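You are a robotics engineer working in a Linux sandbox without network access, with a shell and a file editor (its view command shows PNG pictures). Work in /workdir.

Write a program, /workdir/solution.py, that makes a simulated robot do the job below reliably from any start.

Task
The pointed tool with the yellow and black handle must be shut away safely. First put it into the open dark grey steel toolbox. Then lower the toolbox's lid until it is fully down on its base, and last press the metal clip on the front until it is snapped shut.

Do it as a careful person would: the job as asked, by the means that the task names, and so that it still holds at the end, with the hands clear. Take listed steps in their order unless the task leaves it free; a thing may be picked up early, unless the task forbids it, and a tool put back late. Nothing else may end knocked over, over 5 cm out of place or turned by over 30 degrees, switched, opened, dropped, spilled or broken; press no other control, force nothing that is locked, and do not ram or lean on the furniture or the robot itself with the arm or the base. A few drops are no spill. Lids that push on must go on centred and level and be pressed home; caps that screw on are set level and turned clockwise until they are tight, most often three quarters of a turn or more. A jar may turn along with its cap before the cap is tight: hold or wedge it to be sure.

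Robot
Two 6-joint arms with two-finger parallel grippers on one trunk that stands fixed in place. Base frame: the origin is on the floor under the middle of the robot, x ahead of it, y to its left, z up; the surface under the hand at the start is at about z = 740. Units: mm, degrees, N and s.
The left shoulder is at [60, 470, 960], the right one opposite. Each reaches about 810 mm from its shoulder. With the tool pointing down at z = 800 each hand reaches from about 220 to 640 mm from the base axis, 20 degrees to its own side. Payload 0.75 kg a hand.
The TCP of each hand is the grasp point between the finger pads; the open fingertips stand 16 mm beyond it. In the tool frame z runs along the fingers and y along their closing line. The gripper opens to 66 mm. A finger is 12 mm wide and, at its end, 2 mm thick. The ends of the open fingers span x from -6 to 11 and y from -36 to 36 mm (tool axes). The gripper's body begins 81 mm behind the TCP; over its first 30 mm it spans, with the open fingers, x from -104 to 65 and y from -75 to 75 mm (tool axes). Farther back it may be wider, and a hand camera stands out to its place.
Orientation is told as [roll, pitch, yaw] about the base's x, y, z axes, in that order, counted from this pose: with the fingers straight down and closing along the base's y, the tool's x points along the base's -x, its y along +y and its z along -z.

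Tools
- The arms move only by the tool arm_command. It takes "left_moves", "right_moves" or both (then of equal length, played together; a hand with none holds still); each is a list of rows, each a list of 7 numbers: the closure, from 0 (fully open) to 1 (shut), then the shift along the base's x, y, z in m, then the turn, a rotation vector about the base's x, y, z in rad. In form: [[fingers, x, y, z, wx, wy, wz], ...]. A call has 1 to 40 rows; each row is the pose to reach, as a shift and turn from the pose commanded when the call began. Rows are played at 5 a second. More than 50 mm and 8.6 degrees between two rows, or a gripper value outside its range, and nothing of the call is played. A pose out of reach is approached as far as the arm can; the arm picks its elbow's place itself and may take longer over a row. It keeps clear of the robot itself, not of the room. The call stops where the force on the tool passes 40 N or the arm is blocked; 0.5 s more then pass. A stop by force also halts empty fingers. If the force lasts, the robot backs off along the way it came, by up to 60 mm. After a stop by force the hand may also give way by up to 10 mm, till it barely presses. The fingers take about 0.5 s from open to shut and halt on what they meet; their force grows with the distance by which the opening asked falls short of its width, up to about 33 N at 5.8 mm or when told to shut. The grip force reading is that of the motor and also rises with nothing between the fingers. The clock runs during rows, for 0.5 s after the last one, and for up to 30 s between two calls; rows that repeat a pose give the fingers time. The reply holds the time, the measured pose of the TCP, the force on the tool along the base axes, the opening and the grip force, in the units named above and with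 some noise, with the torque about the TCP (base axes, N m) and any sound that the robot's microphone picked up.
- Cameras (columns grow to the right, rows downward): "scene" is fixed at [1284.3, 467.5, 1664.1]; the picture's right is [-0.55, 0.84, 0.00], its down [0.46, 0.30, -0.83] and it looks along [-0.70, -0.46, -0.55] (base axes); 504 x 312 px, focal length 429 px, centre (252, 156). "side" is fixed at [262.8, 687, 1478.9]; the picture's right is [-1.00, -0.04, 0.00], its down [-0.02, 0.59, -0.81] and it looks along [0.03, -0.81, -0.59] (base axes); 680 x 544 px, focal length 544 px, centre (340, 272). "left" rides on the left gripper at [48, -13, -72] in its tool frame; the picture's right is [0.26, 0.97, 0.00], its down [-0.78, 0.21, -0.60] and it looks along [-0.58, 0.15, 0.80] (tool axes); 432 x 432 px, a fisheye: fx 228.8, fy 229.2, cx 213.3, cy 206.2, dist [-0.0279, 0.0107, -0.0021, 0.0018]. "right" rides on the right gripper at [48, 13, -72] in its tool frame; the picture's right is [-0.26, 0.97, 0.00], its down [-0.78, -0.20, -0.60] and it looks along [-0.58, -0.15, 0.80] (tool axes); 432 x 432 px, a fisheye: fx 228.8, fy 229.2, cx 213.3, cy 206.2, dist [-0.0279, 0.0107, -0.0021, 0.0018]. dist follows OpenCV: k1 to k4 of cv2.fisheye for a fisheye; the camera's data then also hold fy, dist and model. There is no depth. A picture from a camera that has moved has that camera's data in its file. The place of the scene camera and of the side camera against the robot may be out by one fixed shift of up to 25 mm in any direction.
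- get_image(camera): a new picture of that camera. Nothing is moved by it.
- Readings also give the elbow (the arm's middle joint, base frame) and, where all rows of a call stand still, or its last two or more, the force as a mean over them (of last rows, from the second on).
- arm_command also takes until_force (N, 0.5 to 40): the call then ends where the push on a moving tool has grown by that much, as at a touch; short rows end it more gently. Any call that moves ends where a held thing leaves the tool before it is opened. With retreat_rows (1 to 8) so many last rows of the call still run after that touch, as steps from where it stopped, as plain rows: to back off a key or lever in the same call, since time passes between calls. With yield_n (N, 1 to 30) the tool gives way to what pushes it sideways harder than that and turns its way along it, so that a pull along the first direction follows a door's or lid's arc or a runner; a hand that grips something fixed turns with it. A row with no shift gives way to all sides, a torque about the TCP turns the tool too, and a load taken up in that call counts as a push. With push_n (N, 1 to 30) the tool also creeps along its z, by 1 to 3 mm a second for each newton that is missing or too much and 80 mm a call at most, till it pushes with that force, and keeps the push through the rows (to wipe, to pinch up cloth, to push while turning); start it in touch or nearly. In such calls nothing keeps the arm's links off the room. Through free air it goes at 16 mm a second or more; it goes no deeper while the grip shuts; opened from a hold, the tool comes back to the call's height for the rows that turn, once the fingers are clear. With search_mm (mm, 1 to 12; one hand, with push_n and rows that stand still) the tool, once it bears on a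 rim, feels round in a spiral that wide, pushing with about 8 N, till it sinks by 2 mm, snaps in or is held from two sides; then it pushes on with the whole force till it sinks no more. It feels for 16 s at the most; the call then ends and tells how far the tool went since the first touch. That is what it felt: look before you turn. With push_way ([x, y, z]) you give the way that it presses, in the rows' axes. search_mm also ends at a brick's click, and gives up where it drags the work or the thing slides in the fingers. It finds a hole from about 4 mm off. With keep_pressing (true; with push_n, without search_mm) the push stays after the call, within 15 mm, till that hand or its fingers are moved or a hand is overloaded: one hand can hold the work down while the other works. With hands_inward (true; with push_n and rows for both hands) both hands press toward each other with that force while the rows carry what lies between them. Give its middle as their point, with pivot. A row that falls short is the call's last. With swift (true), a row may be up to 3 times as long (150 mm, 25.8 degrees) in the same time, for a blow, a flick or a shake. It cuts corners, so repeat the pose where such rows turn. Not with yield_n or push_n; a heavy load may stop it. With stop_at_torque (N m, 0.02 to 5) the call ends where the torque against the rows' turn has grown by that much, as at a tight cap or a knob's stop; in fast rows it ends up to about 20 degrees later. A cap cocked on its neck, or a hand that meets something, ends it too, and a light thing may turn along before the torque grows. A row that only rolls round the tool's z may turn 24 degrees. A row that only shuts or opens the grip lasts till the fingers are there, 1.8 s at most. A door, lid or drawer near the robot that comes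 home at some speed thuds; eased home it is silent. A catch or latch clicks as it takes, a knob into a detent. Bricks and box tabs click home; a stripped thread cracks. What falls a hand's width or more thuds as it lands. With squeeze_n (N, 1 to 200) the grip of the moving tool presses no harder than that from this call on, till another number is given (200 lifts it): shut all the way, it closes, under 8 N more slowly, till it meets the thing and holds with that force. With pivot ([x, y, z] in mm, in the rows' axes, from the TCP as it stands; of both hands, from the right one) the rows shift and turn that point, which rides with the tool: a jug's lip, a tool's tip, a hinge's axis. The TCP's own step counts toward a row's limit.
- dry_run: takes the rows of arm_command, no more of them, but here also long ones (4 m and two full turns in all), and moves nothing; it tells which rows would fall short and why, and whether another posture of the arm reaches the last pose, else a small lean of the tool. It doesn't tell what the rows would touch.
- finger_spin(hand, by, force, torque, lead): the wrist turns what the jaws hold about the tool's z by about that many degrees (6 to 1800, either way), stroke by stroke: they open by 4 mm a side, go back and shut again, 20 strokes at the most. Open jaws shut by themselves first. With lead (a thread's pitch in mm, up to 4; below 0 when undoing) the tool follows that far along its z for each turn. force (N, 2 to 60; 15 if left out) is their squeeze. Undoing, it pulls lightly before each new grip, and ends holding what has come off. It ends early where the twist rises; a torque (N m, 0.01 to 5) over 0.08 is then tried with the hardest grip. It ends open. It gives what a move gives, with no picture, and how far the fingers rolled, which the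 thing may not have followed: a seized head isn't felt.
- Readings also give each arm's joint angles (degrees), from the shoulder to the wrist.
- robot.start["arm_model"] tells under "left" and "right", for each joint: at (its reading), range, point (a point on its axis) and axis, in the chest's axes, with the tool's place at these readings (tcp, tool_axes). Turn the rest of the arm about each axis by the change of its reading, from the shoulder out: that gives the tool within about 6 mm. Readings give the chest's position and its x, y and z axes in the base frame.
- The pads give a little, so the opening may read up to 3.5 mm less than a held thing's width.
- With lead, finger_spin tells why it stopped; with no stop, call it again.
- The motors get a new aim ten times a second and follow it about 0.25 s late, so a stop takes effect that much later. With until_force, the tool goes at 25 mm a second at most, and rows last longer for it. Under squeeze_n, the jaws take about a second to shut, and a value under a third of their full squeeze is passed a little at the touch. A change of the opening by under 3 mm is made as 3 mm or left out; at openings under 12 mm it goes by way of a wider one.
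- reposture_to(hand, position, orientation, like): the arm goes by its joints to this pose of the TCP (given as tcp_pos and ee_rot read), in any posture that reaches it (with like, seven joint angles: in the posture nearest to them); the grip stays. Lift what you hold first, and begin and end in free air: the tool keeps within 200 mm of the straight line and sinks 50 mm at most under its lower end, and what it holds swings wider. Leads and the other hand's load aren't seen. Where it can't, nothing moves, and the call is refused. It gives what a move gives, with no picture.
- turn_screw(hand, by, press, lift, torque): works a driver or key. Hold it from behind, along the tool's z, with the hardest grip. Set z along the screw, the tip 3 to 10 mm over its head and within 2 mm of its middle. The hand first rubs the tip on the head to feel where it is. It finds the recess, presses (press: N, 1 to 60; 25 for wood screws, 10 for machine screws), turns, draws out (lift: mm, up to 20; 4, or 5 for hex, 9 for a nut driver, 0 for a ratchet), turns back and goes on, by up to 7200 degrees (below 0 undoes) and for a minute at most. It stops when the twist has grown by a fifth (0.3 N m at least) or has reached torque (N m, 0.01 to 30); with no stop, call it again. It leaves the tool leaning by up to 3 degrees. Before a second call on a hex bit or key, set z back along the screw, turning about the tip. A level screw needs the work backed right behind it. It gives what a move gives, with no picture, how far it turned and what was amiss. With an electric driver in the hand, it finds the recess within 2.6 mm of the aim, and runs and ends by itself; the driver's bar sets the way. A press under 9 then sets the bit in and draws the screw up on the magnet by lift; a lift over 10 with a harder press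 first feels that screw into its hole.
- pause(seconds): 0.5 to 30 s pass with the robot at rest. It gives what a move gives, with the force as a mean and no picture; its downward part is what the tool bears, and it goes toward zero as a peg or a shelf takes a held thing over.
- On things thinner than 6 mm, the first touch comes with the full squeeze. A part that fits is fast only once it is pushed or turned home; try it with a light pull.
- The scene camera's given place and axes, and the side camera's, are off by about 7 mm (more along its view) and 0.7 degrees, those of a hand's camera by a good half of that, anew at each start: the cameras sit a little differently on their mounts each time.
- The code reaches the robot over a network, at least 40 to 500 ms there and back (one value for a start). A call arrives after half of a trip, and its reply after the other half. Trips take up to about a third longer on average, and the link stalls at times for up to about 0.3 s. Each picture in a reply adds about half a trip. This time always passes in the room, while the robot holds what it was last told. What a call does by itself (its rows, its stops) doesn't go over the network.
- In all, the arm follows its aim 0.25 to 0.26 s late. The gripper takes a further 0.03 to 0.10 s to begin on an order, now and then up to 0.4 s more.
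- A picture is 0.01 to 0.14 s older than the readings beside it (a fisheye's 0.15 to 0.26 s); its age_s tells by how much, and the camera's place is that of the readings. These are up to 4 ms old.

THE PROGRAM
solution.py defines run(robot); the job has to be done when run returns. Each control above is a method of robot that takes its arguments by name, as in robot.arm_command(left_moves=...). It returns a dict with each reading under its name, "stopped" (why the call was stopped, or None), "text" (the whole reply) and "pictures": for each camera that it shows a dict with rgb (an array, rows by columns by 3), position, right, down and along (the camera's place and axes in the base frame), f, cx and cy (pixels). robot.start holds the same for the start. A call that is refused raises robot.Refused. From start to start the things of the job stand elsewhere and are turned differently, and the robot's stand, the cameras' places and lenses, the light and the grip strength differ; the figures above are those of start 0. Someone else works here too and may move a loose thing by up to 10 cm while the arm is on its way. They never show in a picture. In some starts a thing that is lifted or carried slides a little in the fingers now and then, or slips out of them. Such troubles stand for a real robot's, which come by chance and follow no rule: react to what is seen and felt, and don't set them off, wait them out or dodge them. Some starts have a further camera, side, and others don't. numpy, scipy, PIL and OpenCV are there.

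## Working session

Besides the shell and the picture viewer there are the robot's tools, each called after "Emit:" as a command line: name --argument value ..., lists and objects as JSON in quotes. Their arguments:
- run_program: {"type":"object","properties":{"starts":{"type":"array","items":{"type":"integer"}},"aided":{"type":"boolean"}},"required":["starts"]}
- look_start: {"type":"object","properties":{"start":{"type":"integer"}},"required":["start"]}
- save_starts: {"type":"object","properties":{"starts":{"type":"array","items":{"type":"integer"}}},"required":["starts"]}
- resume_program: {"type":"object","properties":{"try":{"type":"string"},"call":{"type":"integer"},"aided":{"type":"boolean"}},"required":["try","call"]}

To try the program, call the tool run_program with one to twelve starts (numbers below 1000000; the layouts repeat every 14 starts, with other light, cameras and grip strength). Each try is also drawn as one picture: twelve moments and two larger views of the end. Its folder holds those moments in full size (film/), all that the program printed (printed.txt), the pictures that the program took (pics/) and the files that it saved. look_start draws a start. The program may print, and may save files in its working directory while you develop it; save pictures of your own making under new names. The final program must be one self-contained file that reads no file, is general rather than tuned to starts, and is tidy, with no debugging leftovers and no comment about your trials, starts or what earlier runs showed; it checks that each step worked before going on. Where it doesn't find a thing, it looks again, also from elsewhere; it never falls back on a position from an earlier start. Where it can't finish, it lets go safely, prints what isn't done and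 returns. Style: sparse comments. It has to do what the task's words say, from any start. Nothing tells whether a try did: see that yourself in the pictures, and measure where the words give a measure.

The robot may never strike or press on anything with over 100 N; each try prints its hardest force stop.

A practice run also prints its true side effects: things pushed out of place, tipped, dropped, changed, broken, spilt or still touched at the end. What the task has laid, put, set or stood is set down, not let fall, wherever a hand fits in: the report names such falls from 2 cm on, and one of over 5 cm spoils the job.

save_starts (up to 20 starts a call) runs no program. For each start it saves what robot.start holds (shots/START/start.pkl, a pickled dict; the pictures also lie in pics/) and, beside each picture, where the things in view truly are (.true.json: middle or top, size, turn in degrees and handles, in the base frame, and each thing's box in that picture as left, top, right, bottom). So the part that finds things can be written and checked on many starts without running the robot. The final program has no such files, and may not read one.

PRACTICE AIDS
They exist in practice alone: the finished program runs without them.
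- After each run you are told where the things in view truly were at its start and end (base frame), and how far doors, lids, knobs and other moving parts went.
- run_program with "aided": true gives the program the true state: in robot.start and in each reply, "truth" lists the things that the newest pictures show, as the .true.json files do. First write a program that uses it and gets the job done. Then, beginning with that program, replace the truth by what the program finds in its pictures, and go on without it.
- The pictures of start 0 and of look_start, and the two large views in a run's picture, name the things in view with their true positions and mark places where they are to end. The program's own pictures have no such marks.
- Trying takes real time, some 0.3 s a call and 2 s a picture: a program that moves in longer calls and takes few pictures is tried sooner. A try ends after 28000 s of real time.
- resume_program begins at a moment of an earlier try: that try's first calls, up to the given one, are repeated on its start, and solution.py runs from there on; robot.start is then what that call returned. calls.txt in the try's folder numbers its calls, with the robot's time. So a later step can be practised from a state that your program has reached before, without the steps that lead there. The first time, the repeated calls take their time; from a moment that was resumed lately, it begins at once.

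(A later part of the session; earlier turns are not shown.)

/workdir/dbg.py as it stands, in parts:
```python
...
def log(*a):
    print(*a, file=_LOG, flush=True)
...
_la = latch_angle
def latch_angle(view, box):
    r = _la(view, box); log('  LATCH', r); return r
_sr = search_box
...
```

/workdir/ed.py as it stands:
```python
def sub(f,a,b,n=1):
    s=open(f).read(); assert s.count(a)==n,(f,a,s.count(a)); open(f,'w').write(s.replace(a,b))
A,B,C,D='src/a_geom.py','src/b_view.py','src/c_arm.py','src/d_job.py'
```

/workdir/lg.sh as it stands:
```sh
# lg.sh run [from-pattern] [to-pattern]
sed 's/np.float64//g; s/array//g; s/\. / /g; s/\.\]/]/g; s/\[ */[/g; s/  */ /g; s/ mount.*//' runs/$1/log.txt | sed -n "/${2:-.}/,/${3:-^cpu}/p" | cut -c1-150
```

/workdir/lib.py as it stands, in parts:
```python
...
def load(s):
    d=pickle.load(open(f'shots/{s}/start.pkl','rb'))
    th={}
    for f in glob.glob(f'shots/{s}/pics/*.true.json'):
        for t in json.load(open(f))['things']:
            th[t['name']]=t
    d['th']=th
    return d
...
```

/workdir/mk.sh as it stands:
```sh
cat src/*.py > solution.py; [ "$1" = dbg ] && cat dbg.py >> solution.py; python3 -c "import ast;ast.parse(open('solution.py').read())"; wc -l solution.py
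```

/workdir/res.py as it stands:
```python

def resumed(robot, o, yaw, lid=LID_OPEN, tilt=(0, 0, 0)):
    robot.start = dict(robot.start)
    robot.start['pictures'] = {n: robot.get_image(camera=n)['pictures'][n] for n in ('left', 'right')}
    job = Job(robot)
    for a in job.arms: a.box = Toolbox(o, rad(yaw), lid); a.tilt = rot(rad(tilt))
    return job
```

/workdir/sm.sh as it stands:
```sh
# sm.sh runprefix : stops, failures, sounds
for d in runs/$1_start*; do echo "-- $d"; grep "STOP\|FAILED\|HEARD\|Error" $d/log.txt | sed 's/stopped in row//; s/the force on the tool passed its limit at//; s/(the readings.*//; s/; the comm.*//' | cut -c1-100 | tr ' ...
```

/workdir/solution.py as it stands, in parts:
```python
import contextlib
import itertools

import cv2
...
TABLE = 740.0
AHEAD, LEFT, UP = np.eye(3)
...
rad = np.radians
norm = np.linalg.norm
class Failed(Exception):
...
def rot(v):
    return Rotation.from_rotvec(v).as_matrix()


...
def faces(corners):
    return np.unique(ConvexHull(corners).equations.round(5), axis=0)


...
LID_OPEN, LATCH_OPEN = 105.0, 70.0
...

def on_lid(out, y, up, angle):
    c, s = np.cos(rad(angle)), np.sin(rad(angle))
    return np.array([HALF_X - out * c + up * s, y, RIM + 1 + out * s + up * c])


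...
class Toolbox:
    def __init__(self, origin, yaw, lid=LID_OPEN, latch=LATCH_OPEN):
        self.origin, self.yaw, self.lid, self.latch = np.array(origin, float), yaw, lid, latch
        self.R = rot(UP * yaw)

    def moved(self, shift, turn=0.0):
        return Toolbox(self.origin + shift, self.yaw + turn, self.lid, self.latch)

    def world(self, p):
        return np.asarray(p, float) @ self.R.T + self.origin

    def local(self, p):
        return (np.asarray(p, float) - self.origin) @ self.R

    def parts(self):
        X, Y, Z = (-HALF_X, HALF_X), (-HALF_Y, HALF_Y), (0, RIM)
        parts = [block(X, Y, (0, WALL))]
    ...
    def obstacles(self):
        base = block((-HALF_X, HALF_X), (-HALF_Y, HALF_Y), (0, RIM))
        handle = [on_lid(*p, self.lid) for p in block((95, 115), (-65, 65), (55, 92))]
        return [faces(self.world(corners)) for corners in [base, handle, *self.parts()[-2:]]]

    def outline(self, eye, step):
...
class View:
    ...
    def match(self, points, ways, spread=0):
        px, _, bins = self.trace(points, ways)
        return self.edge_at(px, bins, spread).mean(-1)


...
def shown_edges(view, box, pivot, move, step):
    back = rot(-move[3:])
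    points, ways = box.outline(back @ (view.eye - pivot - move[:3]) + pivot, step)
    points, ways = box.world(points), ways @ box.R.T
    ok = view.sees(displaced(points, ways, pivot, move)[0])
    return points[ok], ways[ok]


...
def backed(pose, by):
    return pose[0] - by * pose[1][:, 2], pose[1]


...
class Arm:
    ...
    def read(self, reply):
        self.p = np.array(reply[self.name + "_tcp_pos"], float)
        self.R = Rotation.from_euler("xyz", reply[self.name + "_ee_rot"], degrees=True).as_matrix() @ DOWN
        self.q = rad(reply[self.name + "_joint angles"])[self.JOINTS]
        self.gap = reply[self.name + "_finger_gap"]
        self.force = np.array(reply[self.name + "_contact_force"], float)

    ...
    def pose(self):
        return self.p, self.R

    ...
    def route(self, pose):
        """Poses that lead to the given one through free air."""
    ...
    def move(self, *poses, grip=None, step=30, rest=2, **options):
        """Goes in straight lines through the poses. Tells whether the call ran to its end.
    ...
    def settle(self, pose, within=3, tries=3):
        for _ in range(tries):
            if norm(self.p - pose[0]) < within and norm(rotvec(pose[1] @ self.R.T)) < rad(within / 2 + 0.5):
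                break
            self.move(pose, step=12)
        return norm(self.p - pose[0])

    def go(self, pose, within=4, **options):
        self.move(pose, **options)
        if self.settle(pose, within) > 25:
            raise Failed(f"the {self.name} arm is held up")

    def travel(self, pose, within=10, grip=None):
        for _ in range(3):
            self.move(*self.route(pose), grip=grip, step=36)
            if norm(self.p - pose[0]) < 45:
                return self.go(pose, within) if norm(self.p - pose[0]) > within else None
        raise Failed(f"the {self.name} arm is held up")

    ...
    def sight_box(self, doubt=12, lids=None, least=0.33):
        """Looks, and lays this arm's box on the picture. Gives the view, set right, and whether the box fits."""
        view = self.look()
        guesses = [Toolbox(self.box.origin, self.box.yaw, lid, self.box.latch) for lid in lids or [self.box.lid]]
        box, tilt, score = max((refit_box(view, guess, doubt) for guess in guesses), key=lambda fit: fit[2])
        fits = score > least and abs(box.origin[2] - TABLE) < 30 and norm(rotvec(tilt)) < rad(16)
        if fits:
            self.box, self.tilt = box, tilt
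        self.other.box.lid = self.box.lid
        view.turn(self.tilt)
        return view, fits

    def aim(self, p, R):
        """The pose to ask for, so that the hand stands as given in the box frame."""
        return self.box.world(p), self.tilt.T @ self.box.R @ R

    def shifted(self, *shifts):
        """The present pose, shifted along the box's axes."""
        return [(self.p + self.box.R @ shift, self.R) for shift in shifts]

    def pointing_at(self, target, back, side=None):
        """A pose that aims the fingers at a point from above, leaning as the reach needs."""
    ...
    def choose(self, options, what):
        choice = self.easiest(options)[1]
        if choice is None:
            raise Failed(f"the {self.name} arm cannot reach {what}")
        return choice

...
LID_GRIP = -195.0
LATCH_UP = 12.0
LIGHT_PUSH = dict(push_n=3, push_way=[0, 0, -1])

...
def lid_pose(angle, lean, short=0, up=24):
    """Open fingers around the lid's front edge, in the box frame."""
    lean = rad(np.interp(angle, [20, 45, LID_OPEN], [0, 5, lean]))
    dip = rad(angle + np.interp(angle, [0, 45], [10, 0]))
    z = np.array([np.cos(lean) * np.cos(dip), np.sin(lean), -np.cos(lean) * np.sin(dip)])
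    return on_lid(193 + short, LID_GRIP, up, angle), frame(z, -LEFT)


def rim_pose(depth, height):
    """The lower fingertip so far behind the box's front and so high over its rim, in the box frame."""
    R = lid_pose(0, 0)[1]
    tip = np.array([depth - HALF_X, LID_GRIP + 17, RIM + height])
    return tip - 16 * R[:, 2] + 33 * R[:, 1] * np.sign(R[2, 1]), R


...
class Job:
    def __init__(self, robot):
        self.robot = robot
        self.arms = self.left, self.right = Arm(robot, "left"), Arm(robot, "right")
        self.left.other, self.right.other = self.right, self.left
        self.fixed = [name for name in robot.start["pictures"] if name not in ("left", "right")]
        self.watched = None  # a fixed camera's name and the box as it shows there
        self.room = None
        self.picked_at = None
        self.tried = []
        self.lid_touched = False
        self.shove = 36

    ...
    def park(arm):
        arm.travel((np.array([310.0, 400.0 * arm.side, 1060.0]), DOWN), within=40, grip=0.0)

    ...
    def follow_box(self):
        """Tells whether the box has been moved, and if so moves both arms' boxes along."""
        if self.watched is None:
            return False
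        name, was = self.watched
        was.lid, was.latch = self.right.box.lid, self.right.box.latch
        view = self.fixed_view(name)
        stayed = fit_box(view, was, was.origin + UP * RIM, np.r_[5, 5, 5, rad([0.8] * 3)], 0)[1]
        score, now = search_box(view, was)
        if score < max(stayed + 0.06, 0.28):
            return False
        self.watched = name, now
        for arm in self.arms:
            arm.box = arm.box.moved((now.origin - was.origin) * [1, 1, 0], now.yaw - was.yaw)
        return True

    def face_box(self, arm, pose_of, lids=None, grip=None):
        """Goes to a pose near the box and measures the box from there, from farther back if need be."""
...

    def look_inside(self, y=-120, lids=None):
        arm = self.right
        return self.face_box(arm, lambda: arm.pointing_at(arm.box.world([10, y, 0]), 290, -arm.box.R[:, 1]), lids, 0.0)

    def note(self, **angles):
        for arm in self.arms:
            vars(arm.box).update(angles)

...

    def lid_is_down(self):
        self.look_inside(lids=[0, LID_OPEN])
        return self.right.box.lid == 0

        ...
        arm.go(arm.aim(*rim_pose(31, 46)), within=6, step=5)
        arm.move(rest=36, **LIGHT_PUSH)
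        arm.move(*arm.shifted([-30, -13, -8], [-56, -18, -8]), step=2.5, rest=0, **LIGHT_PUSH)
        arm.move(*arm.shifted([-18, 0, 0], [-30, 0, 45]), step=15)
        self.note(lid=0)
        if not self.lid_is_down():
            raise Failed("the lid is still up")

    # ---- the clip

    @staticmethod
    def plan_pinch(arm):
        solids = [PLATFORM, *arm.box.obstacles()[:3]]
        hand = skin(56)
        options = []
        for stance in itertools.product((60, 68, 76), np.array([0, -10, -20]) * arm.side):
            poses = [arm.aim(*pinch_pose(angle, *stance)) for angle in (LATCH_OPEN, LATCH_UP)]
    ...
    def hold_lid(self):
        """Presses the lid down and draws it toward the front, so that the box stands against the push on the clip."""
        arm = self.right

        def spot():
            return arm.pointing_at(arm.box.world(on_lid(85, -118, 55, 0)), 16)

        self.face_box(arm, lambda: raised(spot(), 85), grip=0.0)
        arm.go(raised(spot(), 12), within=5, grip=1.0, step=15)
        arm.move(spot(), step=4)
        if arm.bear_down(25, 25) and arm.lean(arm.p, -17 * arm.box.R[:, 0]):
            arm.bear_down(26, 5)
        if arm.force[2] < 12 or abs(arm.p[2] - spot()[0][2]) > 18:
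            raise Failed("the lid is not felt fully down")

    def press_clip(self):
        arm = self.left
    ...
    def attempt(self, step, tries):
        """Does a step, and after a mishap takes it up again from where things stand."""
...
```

```bash
cd /workdir && sh sm.sh 020; sh lg.sh 020_start39 "== stow_tool" | sed 's/ oF\[[^]]*\]//'; echo; sh lg.sh 020_start43 "== stow_tool" | sed 's/ oF\[[^]]*\]//'
```

```text
-- runs/020_start36
 STOP 120 3 (left hand): 40 N ; HEARD 120 heard: click;
-- runs/020_start37
!!!! FAILED ('the tool has gone from under the hand',); HEARD 93 heard: thud; STOP 107 22 (right hand): the held thing left the tool; HEARD 135 heard: click;
-- runs/020_start38
!!!! FAILED ('the tool has moved under the hand',); HEARD 84 heard: thud; HEARD 126 heard: click;
-- runs/020_start39
!!!! FAILED ('the lid is still up',);!!!! FAILED ('the toolbox does not show where it should',); STOP 101 17 (right hand): 44 N ; STOP 103 3 (right hand): 45 N ; STOP 105 3 (right hand): 42 N ;!!!! FAILED ('the right arm is held up',);
-- runs/020_start40
 HEARD 110 heard: click;
-- runs/020_start41
 HEARD 68 heard: thud; HEARD 105 heard: click;
-- runs/020_start42
!!!! FAILED ('the tool has moved under the hand',); STOP 133 3 (left hand): 40 N ; HEARD 133 heard: click;
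-- runs/020_start43
 STOP 70 21 (right hand): 46 N ;!!!! FAILED ('the lid is still up',);!!!! FAILED ('the toolbox does not show where it should',);!!!! FAILED ('the toolbox does not show where it should',);
== stow_tool None
 60 l t129 p[312 400 1065] err[1 1 5] gap66 F[12 5 8] st405 q[15 -17 107 1 92 13]
 61 r t133 p[471 -380 1132] err[-3 -3 8] gap66 F[-12 -5 -6] st455 q[-10 -1 94 55 78 -59]
 SEARCH 0.51 [525.2 -107 746.9] -34.7
 BOX 63 right [537 -98 751] yaw -34.8 tilt [-5.3 0.3 2.9] [(105, 0.45)]
 64 r t138 p[549 -409 1111] err[1 0 -3] gap66 F[-16 -5 -6] st502 q[-12 14 79 57 78 -64]
 65 r t139 p[549 -408 1115] err[1 1 1] gap66 F[-16 -5 -6] st505 q[-12 14 78 57 78 -64]
 BOX 66 right [535 -101 753] yaw -34.8 tilt [-5.4 2.2 3.3] [(105, 0.38)]
 67 r t141 p[548 -411 1108] err[2 2 -7] gap66 F[13 6 5] st500 q[-13 14 80 57 78 -66]
 68 r t142 p[548 -412 1110] err[2 1 -6] gap66 F[18 6 5] st499 q[-13 13 80 57 77 -66]
 69 r t144 p[545 -412 1115] err[-0 -0 -0] gap66 F[15 6 3] st498 q[-13 12 81 57 77 -66]
 70 r t146 p[566 -364 1086] err[-3 -4 16] gap66 F[3 -0 7] st489 q[-6 15 84 59 68 -68]
 71 r t148 p[570 -362 1069] err[-1 0 -0] gap66 F[-0 -1 5] st488 q[-6 16 84 59 67 -69]
 72 r t152 p[451 -275 1061] err[1 4 -8] gap66 F[6 13 3] st431 q[35 -3 101 -23 56 -12]
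 73 r t155 p[398 -247 1042] err[-2 -3 10] gap66 F[2 2 5] st413 q[55 1 105 -51 73 19]
 74 r t158 p[377 -229 994] err[1 -1 -1] gap66 F[1 -3 4] st402 q[63 11 108 -60 80 35]
 75 r t160 p[365 -202 967] err[2 -2 -3] gap66 F[4 -14 3] st416 q[69 26 104 -71 94 48]
 76 r t168 p[364 -199 911] err[0 0 0] gap65 F[1 -5 11] st416 q[69 34 104 -71 92 56]
 77 r t174 p[309 -184 887] err[2 -1 -16] gap66 F[6 -12 4] st416 q[77 38 104 -64 96 61]
 78 r t176 p[285 -168 920] err[1 -1 -12] gap66 F[3 -1 -9] st427 q[81 35 102 -62 101 56]
 79 r t181 p[427 -229 1050] err[-6 -0 11] gap66 F[-8 -14 -4] st500 q[33 10 80 1 82 -20]
 80 r t182 p[435 -229 1041] err[0 4 2] gap66 F[1 6 7] st494 q[33 10 82 0 78 -23]
 SEARCH 0.49 [527.5 -104.4 750.2] -34.6
 BOX 82 right [536 -92 742] yaw -34.8 tilt [-5.7 -3.6 2.8] [(0, 0.39), (105, 0.52)]
!!!! FAILED ('the lid is still up',)
 83 l t187 p[309 402 1147] err[-3 -1 1] gap66 F[-9 -5 -12] st466 q[15 -16 91 1 106 13]
 84 r t189 p[427 -237 1107] err[3 3 -11] gap66 F[-2 -5 -10] st530 q[32 10 69 0 92 -23]
 85 l t193 p[314 399 1058] err[4 1 -2] gap66 F[12 4 6] st401 q[16 -17 108 0 90 16]
 86 r t197 p[433 -227 1035] err[1 -3 7] gap66 F[5 7 7] st490 q[33 10 83 0 76 -22]
 SEARCH 0.4 [523.6 -108.9 745.6] -34.4
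 BOX 88 right [536 -92 742] yaw -34.8 tilt [-5.7 -3.6 2.8] [(0, 0.4), (105, 0.49)]
 89 r t204 p[474 -382 1121] err[-4 -1 0] gap66 F[-12 -7 -5] st452 q[-10 0 95 56 78 -61]
 SEARCH 0.4 [522.7 -110.1 743.8] -34.5
 BOX 91 right [536 -92 742] yaw -34.8 tilt [-5.7 -3.6 2.8] [(105, 0.31)]
 92 r t211 p[468 -423 1148] err[4 2 -1] gap66 F[7 2 5] st472 q[-17 1 89 56 87 -62]
 SEARCH 0.4 [522.3 -110.7 743.2] -34.4
 BOX 94 right [536 -92 742] yaw -34.8 tilt [-5.7 -3.6 2.8] [(105, 0.26)]
 95 r t217 p[447 -469 1178] err[3 0 -5] gap66 F[-6 1 -9] st490 q[-25 1 83 56 97 -60]
 SEARCH 0.39 [523.3 -109.3 744.5] -34.4
 BOX 97 right [536 -92 742] yaw -34.8 tilt [-5.7 -3.6 2.8] [(105, 0.23)]
!!!! FAILED ('the toolbox does not show where it should',)
 98 l t221 p[312 399 1139] err[-2 -1 1] gap66 F[-10 -3 -12] st461 q[16 -17 92 0 104 16]
 99 r t223 p[420 -530 1229] err[-4 -1 5] gap66 F[-15 2 -12] st530 q[-36 4 69 59 110 -58]
 100 l t227 p[313 398 1058] err[3 0 -2] gap66 F[12 4 6] st400 q[16 -17 109 -0 90 16]
 STOP 101 stopped in row 17 (right hand): the force on the tool passed its limit at 44 N (the readings are from after the stop); the command
 101 r t231 p[438 -272 1063] err[31 -36 36] gap66 F[1 -1 -4] st492 q[27 6 83 1 81 -20]
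 102 r t235 p[435 -248 1056] err[15 -18 29] gap66 F[0 -23 19] st489 q[31 6 84 -1 77 -20]
 STOP 103 stopped in row 3 (right hand): the force on the tool passed its limit at 45 N (the readings are from after the stop); the commande
 103 r t236 p[435 -244 1053] err[13 -16 25] gap66 F[2 4 -0] st489 q[31 7 84 -1 77 -20]
 104 r t238 p[434 -242 1052] err[10 -14 24] gap66 F[-2 -21 16] st489 q[32 7 84 -1 77 -20]
 STOP 105 stopped in row 3 (right hand): the force on the tool passed its limit at 42 N (the readings are from after the stop); the commande
 105 r t239 p[434 -242 1052] err[11 -14 24] gap66 F[2 2 4] st490 q[32 7 83 -1 77 -19]
 106 r t241 p[434 -241 1051] err[10 -14 24] gap66 F[-7 -35 12] st489 q[32 7 84 -1 77 -19]
!!!! FAILED ('the right arm is held up',)
 107 l t243 p[313 398 1138] err[-1 0 -0] gap66 F[-10 -3 -12] st463 q[16 -16 92 -0 105 16]
 108 r t245 p[420 -231 1100] err[-9 15 -29] gap66 F[-2 -8 -10] st522 q[34 8 72 -0 90 -22]
 109 l t249 p[313 399 1058] err[3 1 -2] gap66 F[11 5 5] st400 q[16 -18 109 0 90 16]
 110 r t253 p[310 -398 1066] err[-1 2 6] gap66 F[8 10 4] st402 q[17 -19 108 -1 90 16]
cpu 37.717638846

== stow_tool None
 52 l t123 p[312 399 1064] err[2 -0 4] gap66 F[10 5 6] st403 q[15 -18 108 1 91 14]
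 53 r t128 p[430 -427 1125] err[-1 -1 1] gap66 F[1 -0 6] st454 q[-18 -3 94 50 91 -66]
 SEARCH 0.36 [483.8 -135.1 748.2] -34.0
 BOX 55 right [486 -144 749] yaw -34.2 tilt [-4.5 2.4 0.9] [(105, 0.46)]
 56 r t132 p[504 -451 1111] err[-1 1 -5] gap66 F[-15 -4 -5] st492 q[-18 10 83 52 87 -69]
 57 r t134 p[505 -453 1114] err[1 0 -2] gap66 F[-14 -4 -5] st494 q[-18 10 82 52 87 -70]
 BOX 58 right [483 -149 753] yaw -34.2 tilt [-3.5 3.7 1.3] [(105, 0.48)]
 59 r t136 p[505 -459 1113] err[6 1 -7] gap66 F[10 3 -0] st494 q[-19 10 82 52 87 -70]
 60 r t137 p[501 -457 1120] err[2 -0 -1] gap66 F[18 4 6] st491 q[-19 8 83 52 86 -70]
 61 r t140 p[513 -410 1083] err[-6 -4 14] gap66 F[2 -1 6] st469 q[-12 8 90 52 76 -73]
 62 r t141 p[520 -408 1067] err[-1 1 -2] gap66 F[-7 -3 1] st469 q[-12 10 90 53 75 -73]
 63 r t146 p[402 -325 1064] err[3 4 -5] gap66 F[7 12 3] st378 q[34 -17 114 -25 54 -15]
 64 r t149 p[347 -294 1041] err[-3 -2 9] gap66 F[2 1 5] st348 q[59 -12 121 -54 73 23]
 65 r t151 p[325 -277 995] err[-0 0 -1] gap66 F[2 1 6] st334 q[68 0 124 -61 81 40]
 66 r t154 p[312 -252 967] err[1 -3 -2] gap66 F[5 -11 4] st346 q[75 18 122 -69 96 56]
 67 r t162 p[313 -249 922] err[0 0 0] gap66 F[-1 -1 6] st346 q[75 26 122 -69 93 64]
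 68 r t167 p[263 -237 895] err[8 -0 -19] gap66 F[6 -9 5] st350 q[83 31 121 -61 96 69]
 69 r t168 p[255 -233 896] err[21 -0 -44] gap66 F[6 -8 5] st354 q[85 31 120 -60 96 69]
 STOP 70 stopped in row 21 (right hand): the force on the tool passed its limit at 46 N (the readings are from after the stop); the command
 70 r t173 p[406 -254 1088] err[-14 -10 45] gap66 F[-6 -16 -10] st525 q[34 10 71 -4 99 -18]
 71 r t178 p[422 -252 1048] err[-1 0 5] gap66 F[-1 2 6] st511 q[31 12 76 -0 91 -25]
 SEARCH 0.23 [323.5 -159.4 738 ] 2.1
 BOX 73 right [482 -139 739] yaw -34.2 tilt [-4.6 -3 -0.4] [(0, 0.34), (105, 0.4)]
!!!! FAILED ('the lid is still up',)
 74 l t182 p[310 399 1144] err[-0 -0 -1] gap66 F[-9 -4 -10] st464 q[15 -16 91 0 106 14]
 75 r t184 p[423 -253 1123] err[1 0 -4] gap66 F[-9 -18 -13] st557 q[31 15 58 0 107 -25]
 76 l t189 p[312 400 1060] err[2 1 -0] gap66 F[9 3 7] st400 q[15 -18 108 0 90 15]
 77 r t193 p[425 -243 1020] err[2 2 -10] gap66 F[6 10 1] st506 q[32 15 78 -0 89 -24]
 SEARCH 0.25 [490 -152.9 735.7] -35.1
 BOX 79 right [481 -137 741] yaw -34.2 tilt [-4.4 -2.9 0.4] [(0, 0.33), (105, 0.49)]
 80 r t200 p[428 -429 1139] err[-2 -3 15] gap66 F[2 0 6] st455 q[-18 -4 94 51 91 -64]
 81 r t201 p[431 -428 1124] err[1 -1 0] gap66 F[1 -3 6] st449 q[-18 -3 96 51 89 -66]
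 SEARCH 0.24 [441 -105.8 734.4] -32.5
 BOX 83 right [481 -137 741] yaw -34.2 tilt [-4.4 -2.9 0.4] [(105, 0.19)]
 84 r t208 p[423 -462 1151] err[1 3 -5] gap66 F[7 2 7] st473 q[-24 -2 88 50 98 -66]
 SEARCH 0.24 [442.3 -108 730.6] -32.1
 BOX 86 right [481 -137 741] yaw -34.2 tilt [-4.4 -2.9 0.4] [(105, 0.25)]
 87 r t215 p[406 -510 1196] err[-0 -2 1] gap66 F[-14 1 -10] st508 q[-32 0 77 52 109 -64]
 SEARCH 0.24 [442.5 -106.7 733.6] -32.8
 BOX 89 right [481 -137 741] yaw -34.2 tilt [-4.4 -2.9 0.4] [(105, 0.27)]
!!!! FAILED ('the toolbox does not show where it should',)
 90 l t220 p[312 399 1140] err[0 -1 1] gap66 F[-8 -3 -10] st462 q[16 -16 92 0 105 16]
 91 r t222 p[391 -569 1247] err[3 1 -1] gap66 F[-17 3 -14] st561 q[-41 9 56 58 124 -58]
 92 l t226 p[311 400 1058] err[1 1 -2] gap66 F[11 5 6] st398 q[16 -18 109 0 90 16]
 93 r t230 p[419 -239 1035] err[-4 1 4] gap66 F[1 2 6] st508 q[33 13 77 -0 90 -24]
 SEARCH 0.25 [484.7 -135.6 750.4] -34.8
 BOX 95 right [481 -142 740] yaw -34.2 tilt [-5 -2.9 -0.1] [(0, 0.32), (105, 0.46)]
 96 r t237 p[430 -434 1120] err[-0 -3 -3] gap66 F[0 -1 6] st450 q[-19 -2 95 50 90 -67]
 SEARCH 0.24 [485.6 -137.3 749.2] -35.0
 BOX 98 right [481 -142 740] yaw -34.2 tilt [-5 -2.9 -0.1] [(105, 0.21)]
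 99 r t244 p[424 -469 1155] err[2 2 0] gap66 F[5 0 6] st478 q[-25 -1 87 51 100 -66]
 SEARCH 0.24 [485.4 -137.2 749 ] -34.9
 BOX 101 right [481 -142 740] yaw -34.2 tilt [-5 -2.9 -0.1] [(105, 0.23)]
 102 r t251 p[409 -514 1190] err[1 0 -2] gap66 F[-14 2 -10] st508 q[-32 1 77 52 109 -65]
 SEARCH 0.24 [485.5 -137.6 748.7] -34.9
 BOX 104 right [481 -142 740] yaw -34.2 tilt [-5 -2.9 -0.1] [(105, 0.24)]
!!!! FAILED ('the toolbox does not show where it should',)
 105 l t256 p[309 401 1141] err[-2 -1 3] gap66 F[-9 -2 -11] st460 q[16 -17 92 -0 105 16]
 106 r t258 p[392 -575 1241] err[1 -0 -0] gap66 F[-17 4 -14] st560 q[-41 10 56 58 124 -59]
 107 l t262 p[312 399 1056] err[2 1 -4] gap66 F[10 2 6] st398 q[16 -18 109 -0 90 16]
 108 r t266 p[310 -399 1058] err[-0 1 -2] gap66 F[8 9 6] st399 q[16 -18 109 0 90 15]
cpu 48.696924064
```

View /workdir/runs/020_start39/film.png

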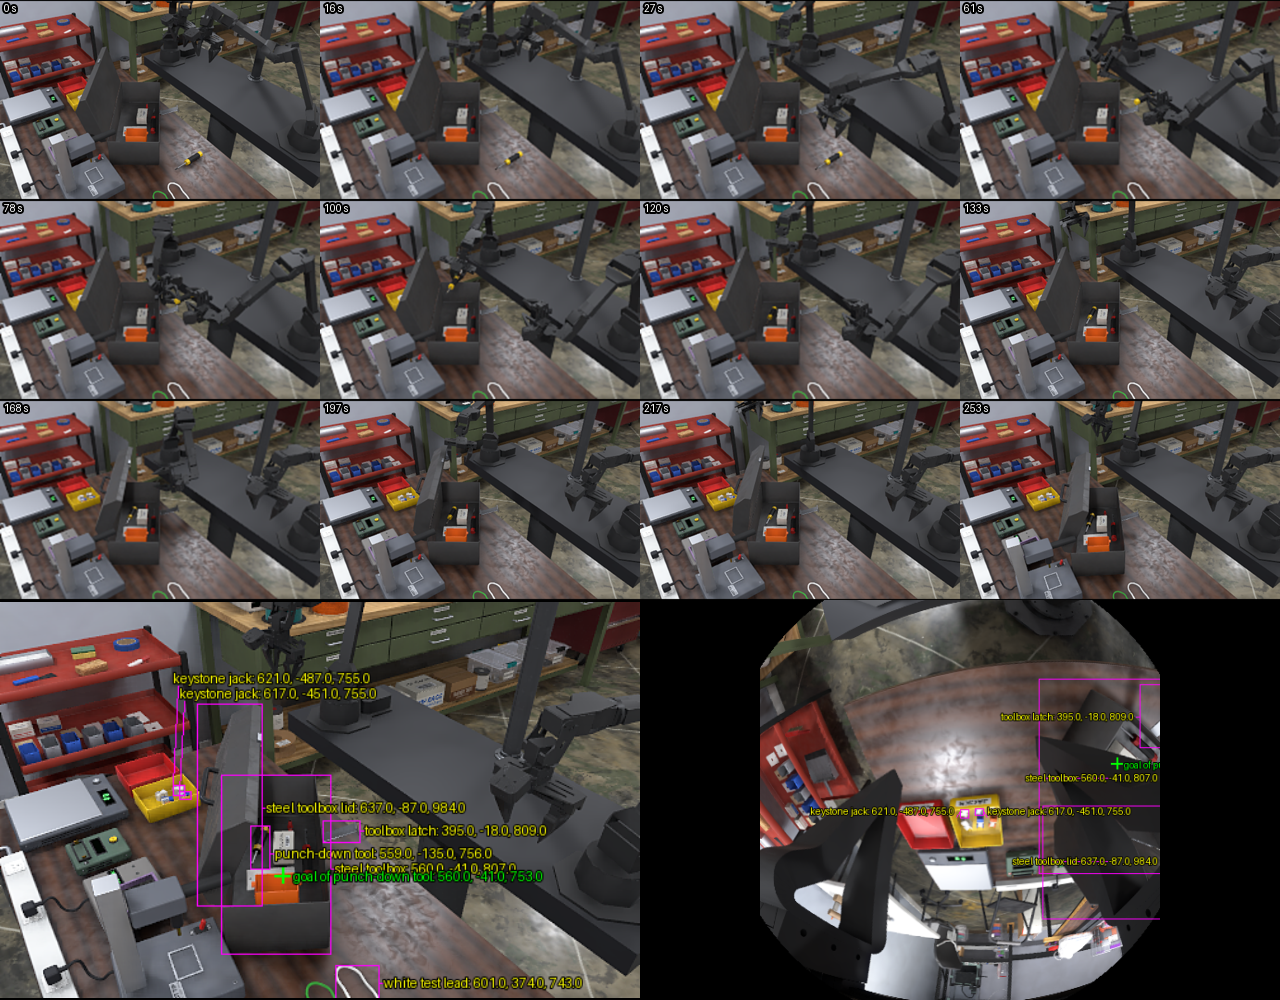

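```bash
cd /workdir && for s in 36 37 38 40 41 42; do echo "--- $s"; sh lg.sh 020_start$s "== stow_tool" "== lower_lid" | sed 's/ oF\[[^]]*\]//; s/ st[0-9]* q.*//' | awk '/BOX/{n++; if(n==2)print; next} {a[++k]=$0} END{for(i=k-11;i<k-2;i++)print a[i]}'; done; python3 - <<'E'
import pickle
st,rec=pickle.load(open('/workdir/runs/020_start43/rec.pkl','rb'))
for n,k,kw,r in rec:
    if n in (68,69): print(n, [l[:400] for l in r['text'].splitlines() if not l.startswith(('left','right_','chest','time'))])
E
```

```text
--- 36
 BOX 62 right [482 -40 737] yaw -34.7 tilt [1.3 -1.7 1.4] [(105, 0.43)]
 66 r t140 p[516 -301 1049] err[-2 -0 -4] gap66 F[-10 -7 -3]
 67 r t145 p[397 -216 1056] err[1 2 5] gap66 F[1 3 5]
 68 r t148 p[348 -184 1012] err[-1 0 -3] gap66 F[1 3 2]
 69 r t150 p[323 -169 977] err[1 -1 -2] gap66 F[2 -5 -1]
 70 r t153 p[312 -144 949] err[3 -4 -4] gap66 F[7 -16 -1]
 71 r t154 p[312 -139 951] err[0 -1 -2] gap66 F[8 -17 -2]
 72 r t162 p[310 -136 924] err[0 0 0] gap65 F[-2 -6 8]
 73 r t168 p[258 -120 906] err[4 1 -10] gap66 F[9 -14 5]
 74 r t170 p[232 -102 935] err[-1 0 -15] gap66 F[2 -2 -7]
--- 37
 BOX 82 right [476 -139 731] yaw -34.5 tilt [4 -2.3 1.3] [(105, 0.46)]
 87 r t189 p[341 -285 1018] err[-1 -2 8] gap66 F[1 2 3]
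 88 r t192 p[320 -266 980] err[1 2 6] gap66 F[-2 2 9]
 89 r t195 p[302 -245 936] err[1 -8 -11] gap66 F[6 -13 1]
 90 r t196 p[305 -239 941] err[0 -2 -7] gap66 F[2 -11 -7]
 91 r t198 p[306 -237 943] err[-0 1 -5] gap66 F[3 -7 -11]
 92 r t206 p[307 -233 927] err[0 0 0] gap65 F[-1 -7 10]
 HEARD 93 heard: thud
 93 r t212 p[253 -217 908] err[2 1 -10] gap66 F[8 -11 6]
 94 r t214 p[228 -200 943] err[-0 -0 -10] gap66 F[4 -2 -9]
--- 38
 BOX 73 right [532 -49 750] yaw -34.4 tilt [-3.3 1.6 1.4] [(105, 0.41)]
 78 r t157 p[450 -223 1062] err[1 5 -3] gap66 F[4 11 4]
 79 r t160 p[396 -194 1035] err[-3 -2 7] gap66 F[0 1 4]
 80 r t162 p[373 -176 990] err[-2 -0 -2] gap66 F[-3 2 4]
 81 r t165 p[363 -155 961] err[4 -5 -5] gap66 F[5 -17 -1]
 82 r t166 p[364 -148 964] err[1 0 -2] gap66 F[6 -18 -2]
 83 r t174 p[362 -143 912] err[0 0 0] gap65 F[-1 -5 9]
 HEARD 84 heard: thud
 84 r t179 p[309 -131 890] err[5 -1 -14] gap66 F[8 -13 5]
 85 r t181 p[284 -115 918] err[1 -1 -17] gap66 F[2 -2 -9]
--- 40
 BOX 61 right [527 -144 742] yaw -34.6 tilt [2.1 1 3 ] [(105, 0.44)]
 63 r t137 p[563 -409 1063] err[1 -2 5] gap66 F[3 1 7]
 64 r t142 p[445 -317 1045] err[1 6 -12] gap66 F[7 15 2]
 65 r t145 p[390 -290 1032] err[-3 -3 12] gap66 F[0 2 3]
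 66 r t147 p[368 -273 982] err[0 -1 -2] gap66 F[-0 1 1]
 67 r t150 p[355 -250 953] err[3 -6 -5] gap66 F[3 -10 0]
 68 r t151 p[356 -245 956] err[1 -2 -2] gap66 F[4 -17 -2]
 69 r t159 p[356 -240 919] err[0 0 0] gap65 F[-1 -15 9]
 70 r t165 p[303 -224 898] err[3 1 -12] gap66 F[6 -11 6]
 71 r t167 p[278 -208 932] err[0 -1 -11] gap66 F[3 -1 -10]
--- 41
 BOX 58 right [444 -100 726] yaw -19.2 tilt [0 6.1 -4.6] [(105, 0.58)]
 62 r t151 p[409 -292 1032] err[1 3 -9] gap66 F[9 9 1]
 63 r t154 p[351 -275 1015] err[-3 -0 11] gap66 F[0 2 3]
 64 r t157 p[326 -266 970] err[1 0 2] gap66 F[5 4 2]
 65 r t160 p[306 -248 937] err[3 -7 -5] gap66 F[3 -11 2]
 66 r t161 p[307 -243 940] err[2 -2 -2] gap66 F[4 -12 -2]
 67 r t169 p[305 -239 928] err[0 0 0] gap65 F[-1 -12 9]
 HEARD 68 heard: thud
 68 r t175 p[249 -235 911] err[1 4 -8] gap66 F[4 -7 7]
 69 r t177 p[221 -225 948] err[1 0 -8] gap66 F[3 -0 -11]
--- 42
 BOX 77 right [485 -143 747] yaw -35.1 tilt [-0.6 1.3 1.2] [(105, 0.43)]
 82 r t177 p[518 -405 1061] err[-1 0 -2] gap66 F[-7 -4 0]
 83 r t182 p[400 -317 1056] err[1 4 -6] gap66 F[6 14 5]
 84 r t185 p[346 -287 1032] err[-4 -3 7] gap66 F[-0 2 5]
 85 r t188 p[326 -270 988] err[1 0 -0] gap66 F[0 3 3]
 86 r t190 p[312 -247 958] err[3 -6 -5] gap66 F[6 -15 0]
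 87 r t192 p[313 -242 960] err[1 -2 -3] gap66 F[4 -14 -3]
 88 r t200 p[314 -237 916] err[0 0 0] gap66 F[1 -9 5]
 89 r t206 p[260 -221 898] err[3 -0 -11] gap66 F[8 -11 6]
 90 r t207 p[251 -215 898] err[20 0 -45] gap66 F[8 -10 6]
68 ["right hand out of reach, approached as far as the arm can: row 23 (row 23: the arm would meet the robot's body; short by 2.0 mm and 0.0 degrees)", "right joints allow a turn about the tool's z of: [100.0, -10.0]"]
69 ["right hand out of reach, approached as far as the arm can: row 2 (row 2: the arm would meet the robot's body; short by 9.0 mm and 0.0 degrees)", "right joints allow a turn about the tool's z of: [100.0, -10.0]"]
```

```bash
cd /workdir && cat > e5.py <<'E'
from ed import *
# geometry
sub(A,'''        self.R = rot(UP * yaw)

    def moved(self, shift, turn=0.0):
        return Toolbox(self.origin + shift, self.yaw + turn, self.lid, self.latch)
''','''        self.R = rot(UP * yaw)
        self.lid_known = True

    def moved(self, shift, turn=0.0):
        box = copy.copy(self)
        box.origin, box.yaw, box.R = self.origin + shift, self.yaw + turn, rot(UP * (self.yaw + turn))
        return box

    def with_lid(self, angle):
        box = copy.copy(self)
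        box.lid = angle
        return box
''')
sub(A,'import contextlib\n','import contextlib\nimport copy\n')
sub(A,'''        return [faces(self.world(corners)) for corners in [base, handle, *self.parts()[-2:]]]
''','''        lid, latch = self.parts()[-2:]
        if not self.lid_known:
            lid = np.vstack([self.with_lid(angle).parts()[-2] for angle in np.linspace(0, LID_OPEN, 6)])
        return [faces(self.world(corners)) for corners in (base, handle, lid, latch)]
''')
sub(B,'''def latch_angle(view, box):
''','''def lid_angle(view, box):
    def score(angle):
        return view.match(*shown_edges(view, box.with_lid(angle), box.origin, np.zeros(6), 8), 1)

    return max(np.arange(0, LID_OPEN + 1, 1.5), key=score)


def latch_angle(view, box):
''')
sub(C,'''        guesses = [Toolbox(self.box.origin, self.box.yaw, lid, self.box.latch) for lid in lids or [self.box.lid]]
''','''        guesses = map(self.box.with_lid, lids or [self.box.lid])
''')
sub(C,'''                break
            self.move(pose, step=12)
''','''                break
            if not self.move(pose, step=12):
                break
''')
sub(C,'''            self.move(*self.route(pose), grip=grip, step=36)
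''','''            if not self.move(*self.route(pose), grip=grip, step=36):
                break
''')
sub(C,'''        self.move(pose, **options)
        if self.settle(pose, within) > 25:
''','''        if self.move(pose, **options):
            self.settle(pose, within)
        if norm(self.p - pose[0]) > 25:
''')
sub(C,'''                break
        return norm(self.p - pose[0])
''','''                break
''')
s=open(D).read()
a=s.index('    def lid_is_down'); b=s.index('    # ---- the clip')
s=s[:a]+'''    def measure_lid(self):
        """Looks at the lid from outside its whole swing."""
        arm = self.right
        view = self.face_box(arm, lambda: arm.pointing_at(arm.box.world([20, -150, 150]), 260, -arm.box.R[:, 1]),
                             [0, 65, 85, LID_OPEN], 0.0)
        self.note(lid=lid_angle(view, arm.box), lid_known=True)

    def reach_for_lid(self):
        """Puts the open fingers around the lid's edge. Gives the lean of the hand."""
        arm = self.right

        def ready(lean):
            return backed(arm.aim(*lid_pose(arm.box.lid, lean, 10, 20)), 65)

        def likely():
            return [LID_OPEN] if arm.box.lid > LID_OPEN - 4 else [arm.box.lid + a for a in (-4, 0, 4)]

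        lean = arm.choose([((a / 35) ** 2, [ready(a)], a) for a in range(25, 81, 5)], "the lid")
        self.face_box(arm, lambda: (ready(lean)[0] + arm.box.R @ [-70, -25, 15], ready(lean)[1]), likely(), 0.0)
        arm.go(ready(lean), within=3, step=20)
        arm.sight_box(6, likely())
        arm.go(ready(lean), within=3, step=10)
        self.note(lid_known=False)
        arm.go(arm.aim(*lid_pose(arm.box.lid, lean)), within=6, step=10)
        return lean

    def lower_lid(self):
        """The upper finger tips the lid over onto the lower one, which takes it down to the rim and slides out."""
        arm = self.right
        self.park(self.left)
        if not arm.box.lid_known:
            self.measure_lid()
        if arm.box.lid < LID_NEARLY_DOWN:
            return
        lean = self.reach_for_lid()
        # The arm's error in height fades as its wrist swings round.
        seen, level = arm.box, (TABLE + 2 - arm.box.origin[2]) * UP
        for part in np.array_split(np.linspace(seen.lid, 26, 32)[1:], 3):
            poses = []
            for angle in part:
                arm.box = seen.moved(level * np.clip((seen.lid - angle) / 40, 0, 1))
                poses.append(arm.aim(*lid_pose(angle, lean)))
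            if not arm.move(*poses):
                arm.settle(poses[-1], within=10)
        arm.go(arm.aim(*rim_pose(30, 40)), within=8, step=5)
        arm.move(rest=30, **LIGHT_PUSH)
        arm.move(*arm.shifted([-30, -6, -8], [-56, -10, -8]), step=2.5, rest=0, **LIGHT_PUSH)
        arm.move(*arm.shifted([-12, 0, 12], [-25, 0, 60]), step=15)
        self.measure_lid()
        if arm.box.lid >= LID_NEARLY_DOWN:
            raise Failed("the lid is still up")

'''+s[b:]
open(D,'w').write(s)
sub(D,'        self.lid_touched = False\n','')
sub(D,'push_n=3','push_n=4')
sub(D,'LATCH_UP = 12.0\n','LID_NEARLY_DOWN, LATCH_UP = 12.0, 12.0\n')
sub(D,'if self.watched is None:','if self.watched is None or not self.right.box.lid_known:')
sub(D,'''    lean = rad(np.interp(angle, [20, 45, LID_OPEN], [0, 5, lean]))
    dip = rad(angle + np.interp(angle, [0, 45], [10, 0]))
''','''    out = np.interp(angle, [26, 55, 85, LID_OPEN], [190, 183, 183, 192]) + short
    lean = rad(np.interp(angle, [20, 45, LID_OPEN], [0, 5, lean]))
    dip = rad(angle + np.interp(angle, [0, 26], [10, -2]))
''')
sub(D,'on_lid(193 + short,','on_lid(out,')
sub(D,'''    def look_inside(self, y=-120, lids=None):''','''    def look_inside(self, y=-120):''')
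sub(D,'290, -arm.box.R[:, 1]), lids, 0.0)','290, -arm.box.R[:, 1]), grip=0.0)')
sub(D,'''            raise Failed("the lid is not felt fully down")
''','''            raise Failed("the lid is not felt fully down")
        self.note(lid=0)
''')
sub(D,'def note(self, **angles):','def note(self, **state):')
sub(D,'update(angles)','update(state)')
E
python3 e5.py; cat >> dbg.py <<'E'
_lid = lid_angle
def lid_angle(view, box):
    r = _lid(view, box)
    log('  LID', r, [round(float(view.match(*shown_edges(view, box.with_lid(a), box.origin, np.zeros(6), 8), 1)), 2) for a in (0, 6, 12, 30, 50, 60, 70, 80, 90, 105, r)]); return r
E
cat > x.py <<'E'
def _run(robot):
    job = resumed(robot, [535,-101,742], -34.8, 105, [-5.4,2.2,3.3]); job.fixed = []
    job.note(lid_known=False)
    job.attempt(job.lower_lid, 3)
E
sh mk.sh dbg; cat res.py x.py >> solution.py
```

```text
1432 solution.py
```

Emit:
resume_program --try "020_start39" --call 78

```text
start 39: the program ran to its end; ended at 241 s after 24 calls; force stops 0; side effects: none; picture: runs/021_start39/film.png
truly, at the start (base frame, mm): punch-down tool middle [469.0, 219.0, 752.0], turned 3.0 degrees; steel toolbox middle [533.0, -90.0, 807.0], turned -125.0 degrees; steel toolbox lid middle [663.0, -181.0, 970.0], turned to 105.0 degrees (shut 0.0, open 105.0); toolbox latch middle [369.0, -55.0, 809.0], turned to 70.0 degrees (shut 0.0, open 70.0); wire nut middle [404.0, -212.0, 755.0], turned -119.0 degrees; wire nut middle [423.0, -184.0, 755.0], turned -124.0 degrees; pull grip box middle [476.0, -142.0, 764.0], turned -127.0 degrees; screwdriver middle [440.0, -94.0, 756.0], turned -126.0 degrees
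truly, at the end (base frame, mm): punch-down tool middle [523.0, -184.0, 756.0], turned 42.0 degrees; steel toolbox middle [532.0, -90.0, 807.0], turned -125.0 degrees; steel toolbox lid middle [532.0, -90.0, 904.0], turned to -0.0 degrees (shut 0.0, open 105.0); toolbox latch middle [369.0, -54.0, 809.0], turned to 70.0 degrees (shut 0.0, open 70.0); pull grip box middle [477.0, -138.0, 764.0], turned -127.0 degrees; white test lead middle [601.0, 374.0, 743.0]; white lead second plug middle [582.0, 523.0, 746.0], turned 0.0 degrees
truly, parts that move: steel toolbox lid turns from 0 (shut) to 105 (open) degrees: 105 at the start, -0 to 105 on the way, -0 at the end; toolbox latch turns from 0 (shut) to 70 (open) degrees: 70 at the start, 70 to 70 on the way, 70 at the end; insert press power switch turns from -24 (shut) to 24 (open) degrees: -24 at the start, -24 to -24 on the way, -24 at the end; insert press handle slides from 0 (shut) to 62 (open) mm: -0 at the start, -0 to -0 on the way, -0 at the end
```

```bash
cd /workdir && sh lg.sh 021_start39 | sed 's/ oF\[[^]]*\]//'; cd runs/021_start39; python3 -c "
import cv2,numpy as np,glob
f=sorted(glob.glob('fit_*.jpg'));print(f)
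ims=[cv2.resize(cv2.imread(x),(648,648)) for x in f[:4]]
cv2.imwrite('/workdir/v/a.png',np.vstack([np.hstack(ims[:2]),np.hstack(ims[2:4])]))"
```

```text
 3 l t181 p[311 399 1059] err[1 -0 -1] gap66 F[12 5 6] st398 q[16 -18 109 -0 90 16]
 4 r t185 p[392 -274 1140] err[-0 7 4] gap66 F[5 15 11] st492 q[30 -5 83 1 85 -23]
 BOX 5 right [539 -97 753] yaw -34.8 tilt [-5.5 -4.5 2.1] [(0, 0.31), (65, 0.41), (85, 0.34), (105, 0.35)]
 LID 64.5 [0.31, 0.34, 0.31, 0.22, 0.25, 0.35, 0.38, 0.35, 0.36, 0.38, 0.48]
 6 r t194 p[361 -258 1147] err[-1 0 1] gap66 F[3 13 10] st481 q[45 -8 86 -18 86 -12]
 BOX 7 right [533 -90 737] yaw -34.8 tilt [-4.9 -3.7 1 ] [(60, 0.35), (64, 0.39), (68, 0.45)]
 8 r t198 p[435 -286 1124] err[-2 -6 4] gap66 F[-7 -12 -8] st489 q[31 -2 84 -10 77 -24]
 9 r t199 p[441 -281 1121] err[0 1 1] gap66 F[-6 -13 -9] st494 q[31 -1 82 -10 78 -25]
 BOX 10 right [532 -91 738] yaw -34.8 tilt [-5.8 -2.4 1.4] [(64, 0.43), (68, 0.47), (72, 0.43)]
 11 r t203 p[442 -282 1111] err[2 5 -9] gap66 F[8 15 8] st488 q[31 -1 84 -10 76 -24]
 12 r t204 p[438 -284 1122] err[-0 1 2] gap66 F[6 15 8] st487 q[31 -2 84 -10 76 -24]
 13 r t206 p[464 -288 1065] err[-3 -5 12] gap66 F[-1 2 6] st461 q[28 0 92 -10 64 -24]
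 14 r t208 p[469 -288 1049] err[0 -2 -4] gap66 F[-6 -11 -5] st461 q[28 3 92 -10 64 -25]
 15 r t211 p[436 -256 1031] err[1 5 -6] gap66 F[2 12 3] st436 q[43 3 99 -34 64 -1]
 16 r t214 p[400 -239 1023] err[-1 -2 8] gap66 F[0 1 4] st412 q[55 4 106 -51 71 18]
 17 r t217 p[375 -221 980] err[1 -1 -3] gap66 F[1 -1 0] st403 q[64 14 108 -61 81 35]
 18 r t220 p[360 -194 949] err[3 -4 -4] gap66 F[5 -16 -1] st418 q[70 27 104 -68 91 46]
 19 r t227 p[359 -190 906] err[0 0 0] gap65 F[-4 -2 9] st418 q[70 34 104 -69 90 52]
 20 r t232 p[310 -168 882] err[4 -0 -16] gap66 F[6 -10 4] st425 q[77 38 102 -64 93 57]
 21 r t235 p[290 -155 928] err[0 -1 -14] gap66 F[3 -1 -8] st435 q[80 33 100 -62 99 50]
 22 r t239 p[389 -266 1145] err[-1 6 8] gap66 F[1 6 3] st495 q[31 -5 82 1 85 -21]
 23 r t240 p[387 -270 1134] err[-1 2 -3] gap66 F[5 14 10] st481 q[31 -7 86 0 82 -24]
 BOX 24 right [524 -86 745] yaw -34.8 tilt [-5.2 -1.5 1.5] [(0, 0.41), (65, 0.22), (85, 0.23), (105, 0.22)]
 LID 1.5 [0.48, 0.44, 0.27, 0.24, 0.23, 0.21, 0.19, 0.19, 0.21, 0.23, 0.5]
== lower_lid None
cpu 11.376048191
['fit_005_right.jpg', 'fit_007_right.jpg', 'fit_010_right.jpg', 'fit_024_right.jpg']
```

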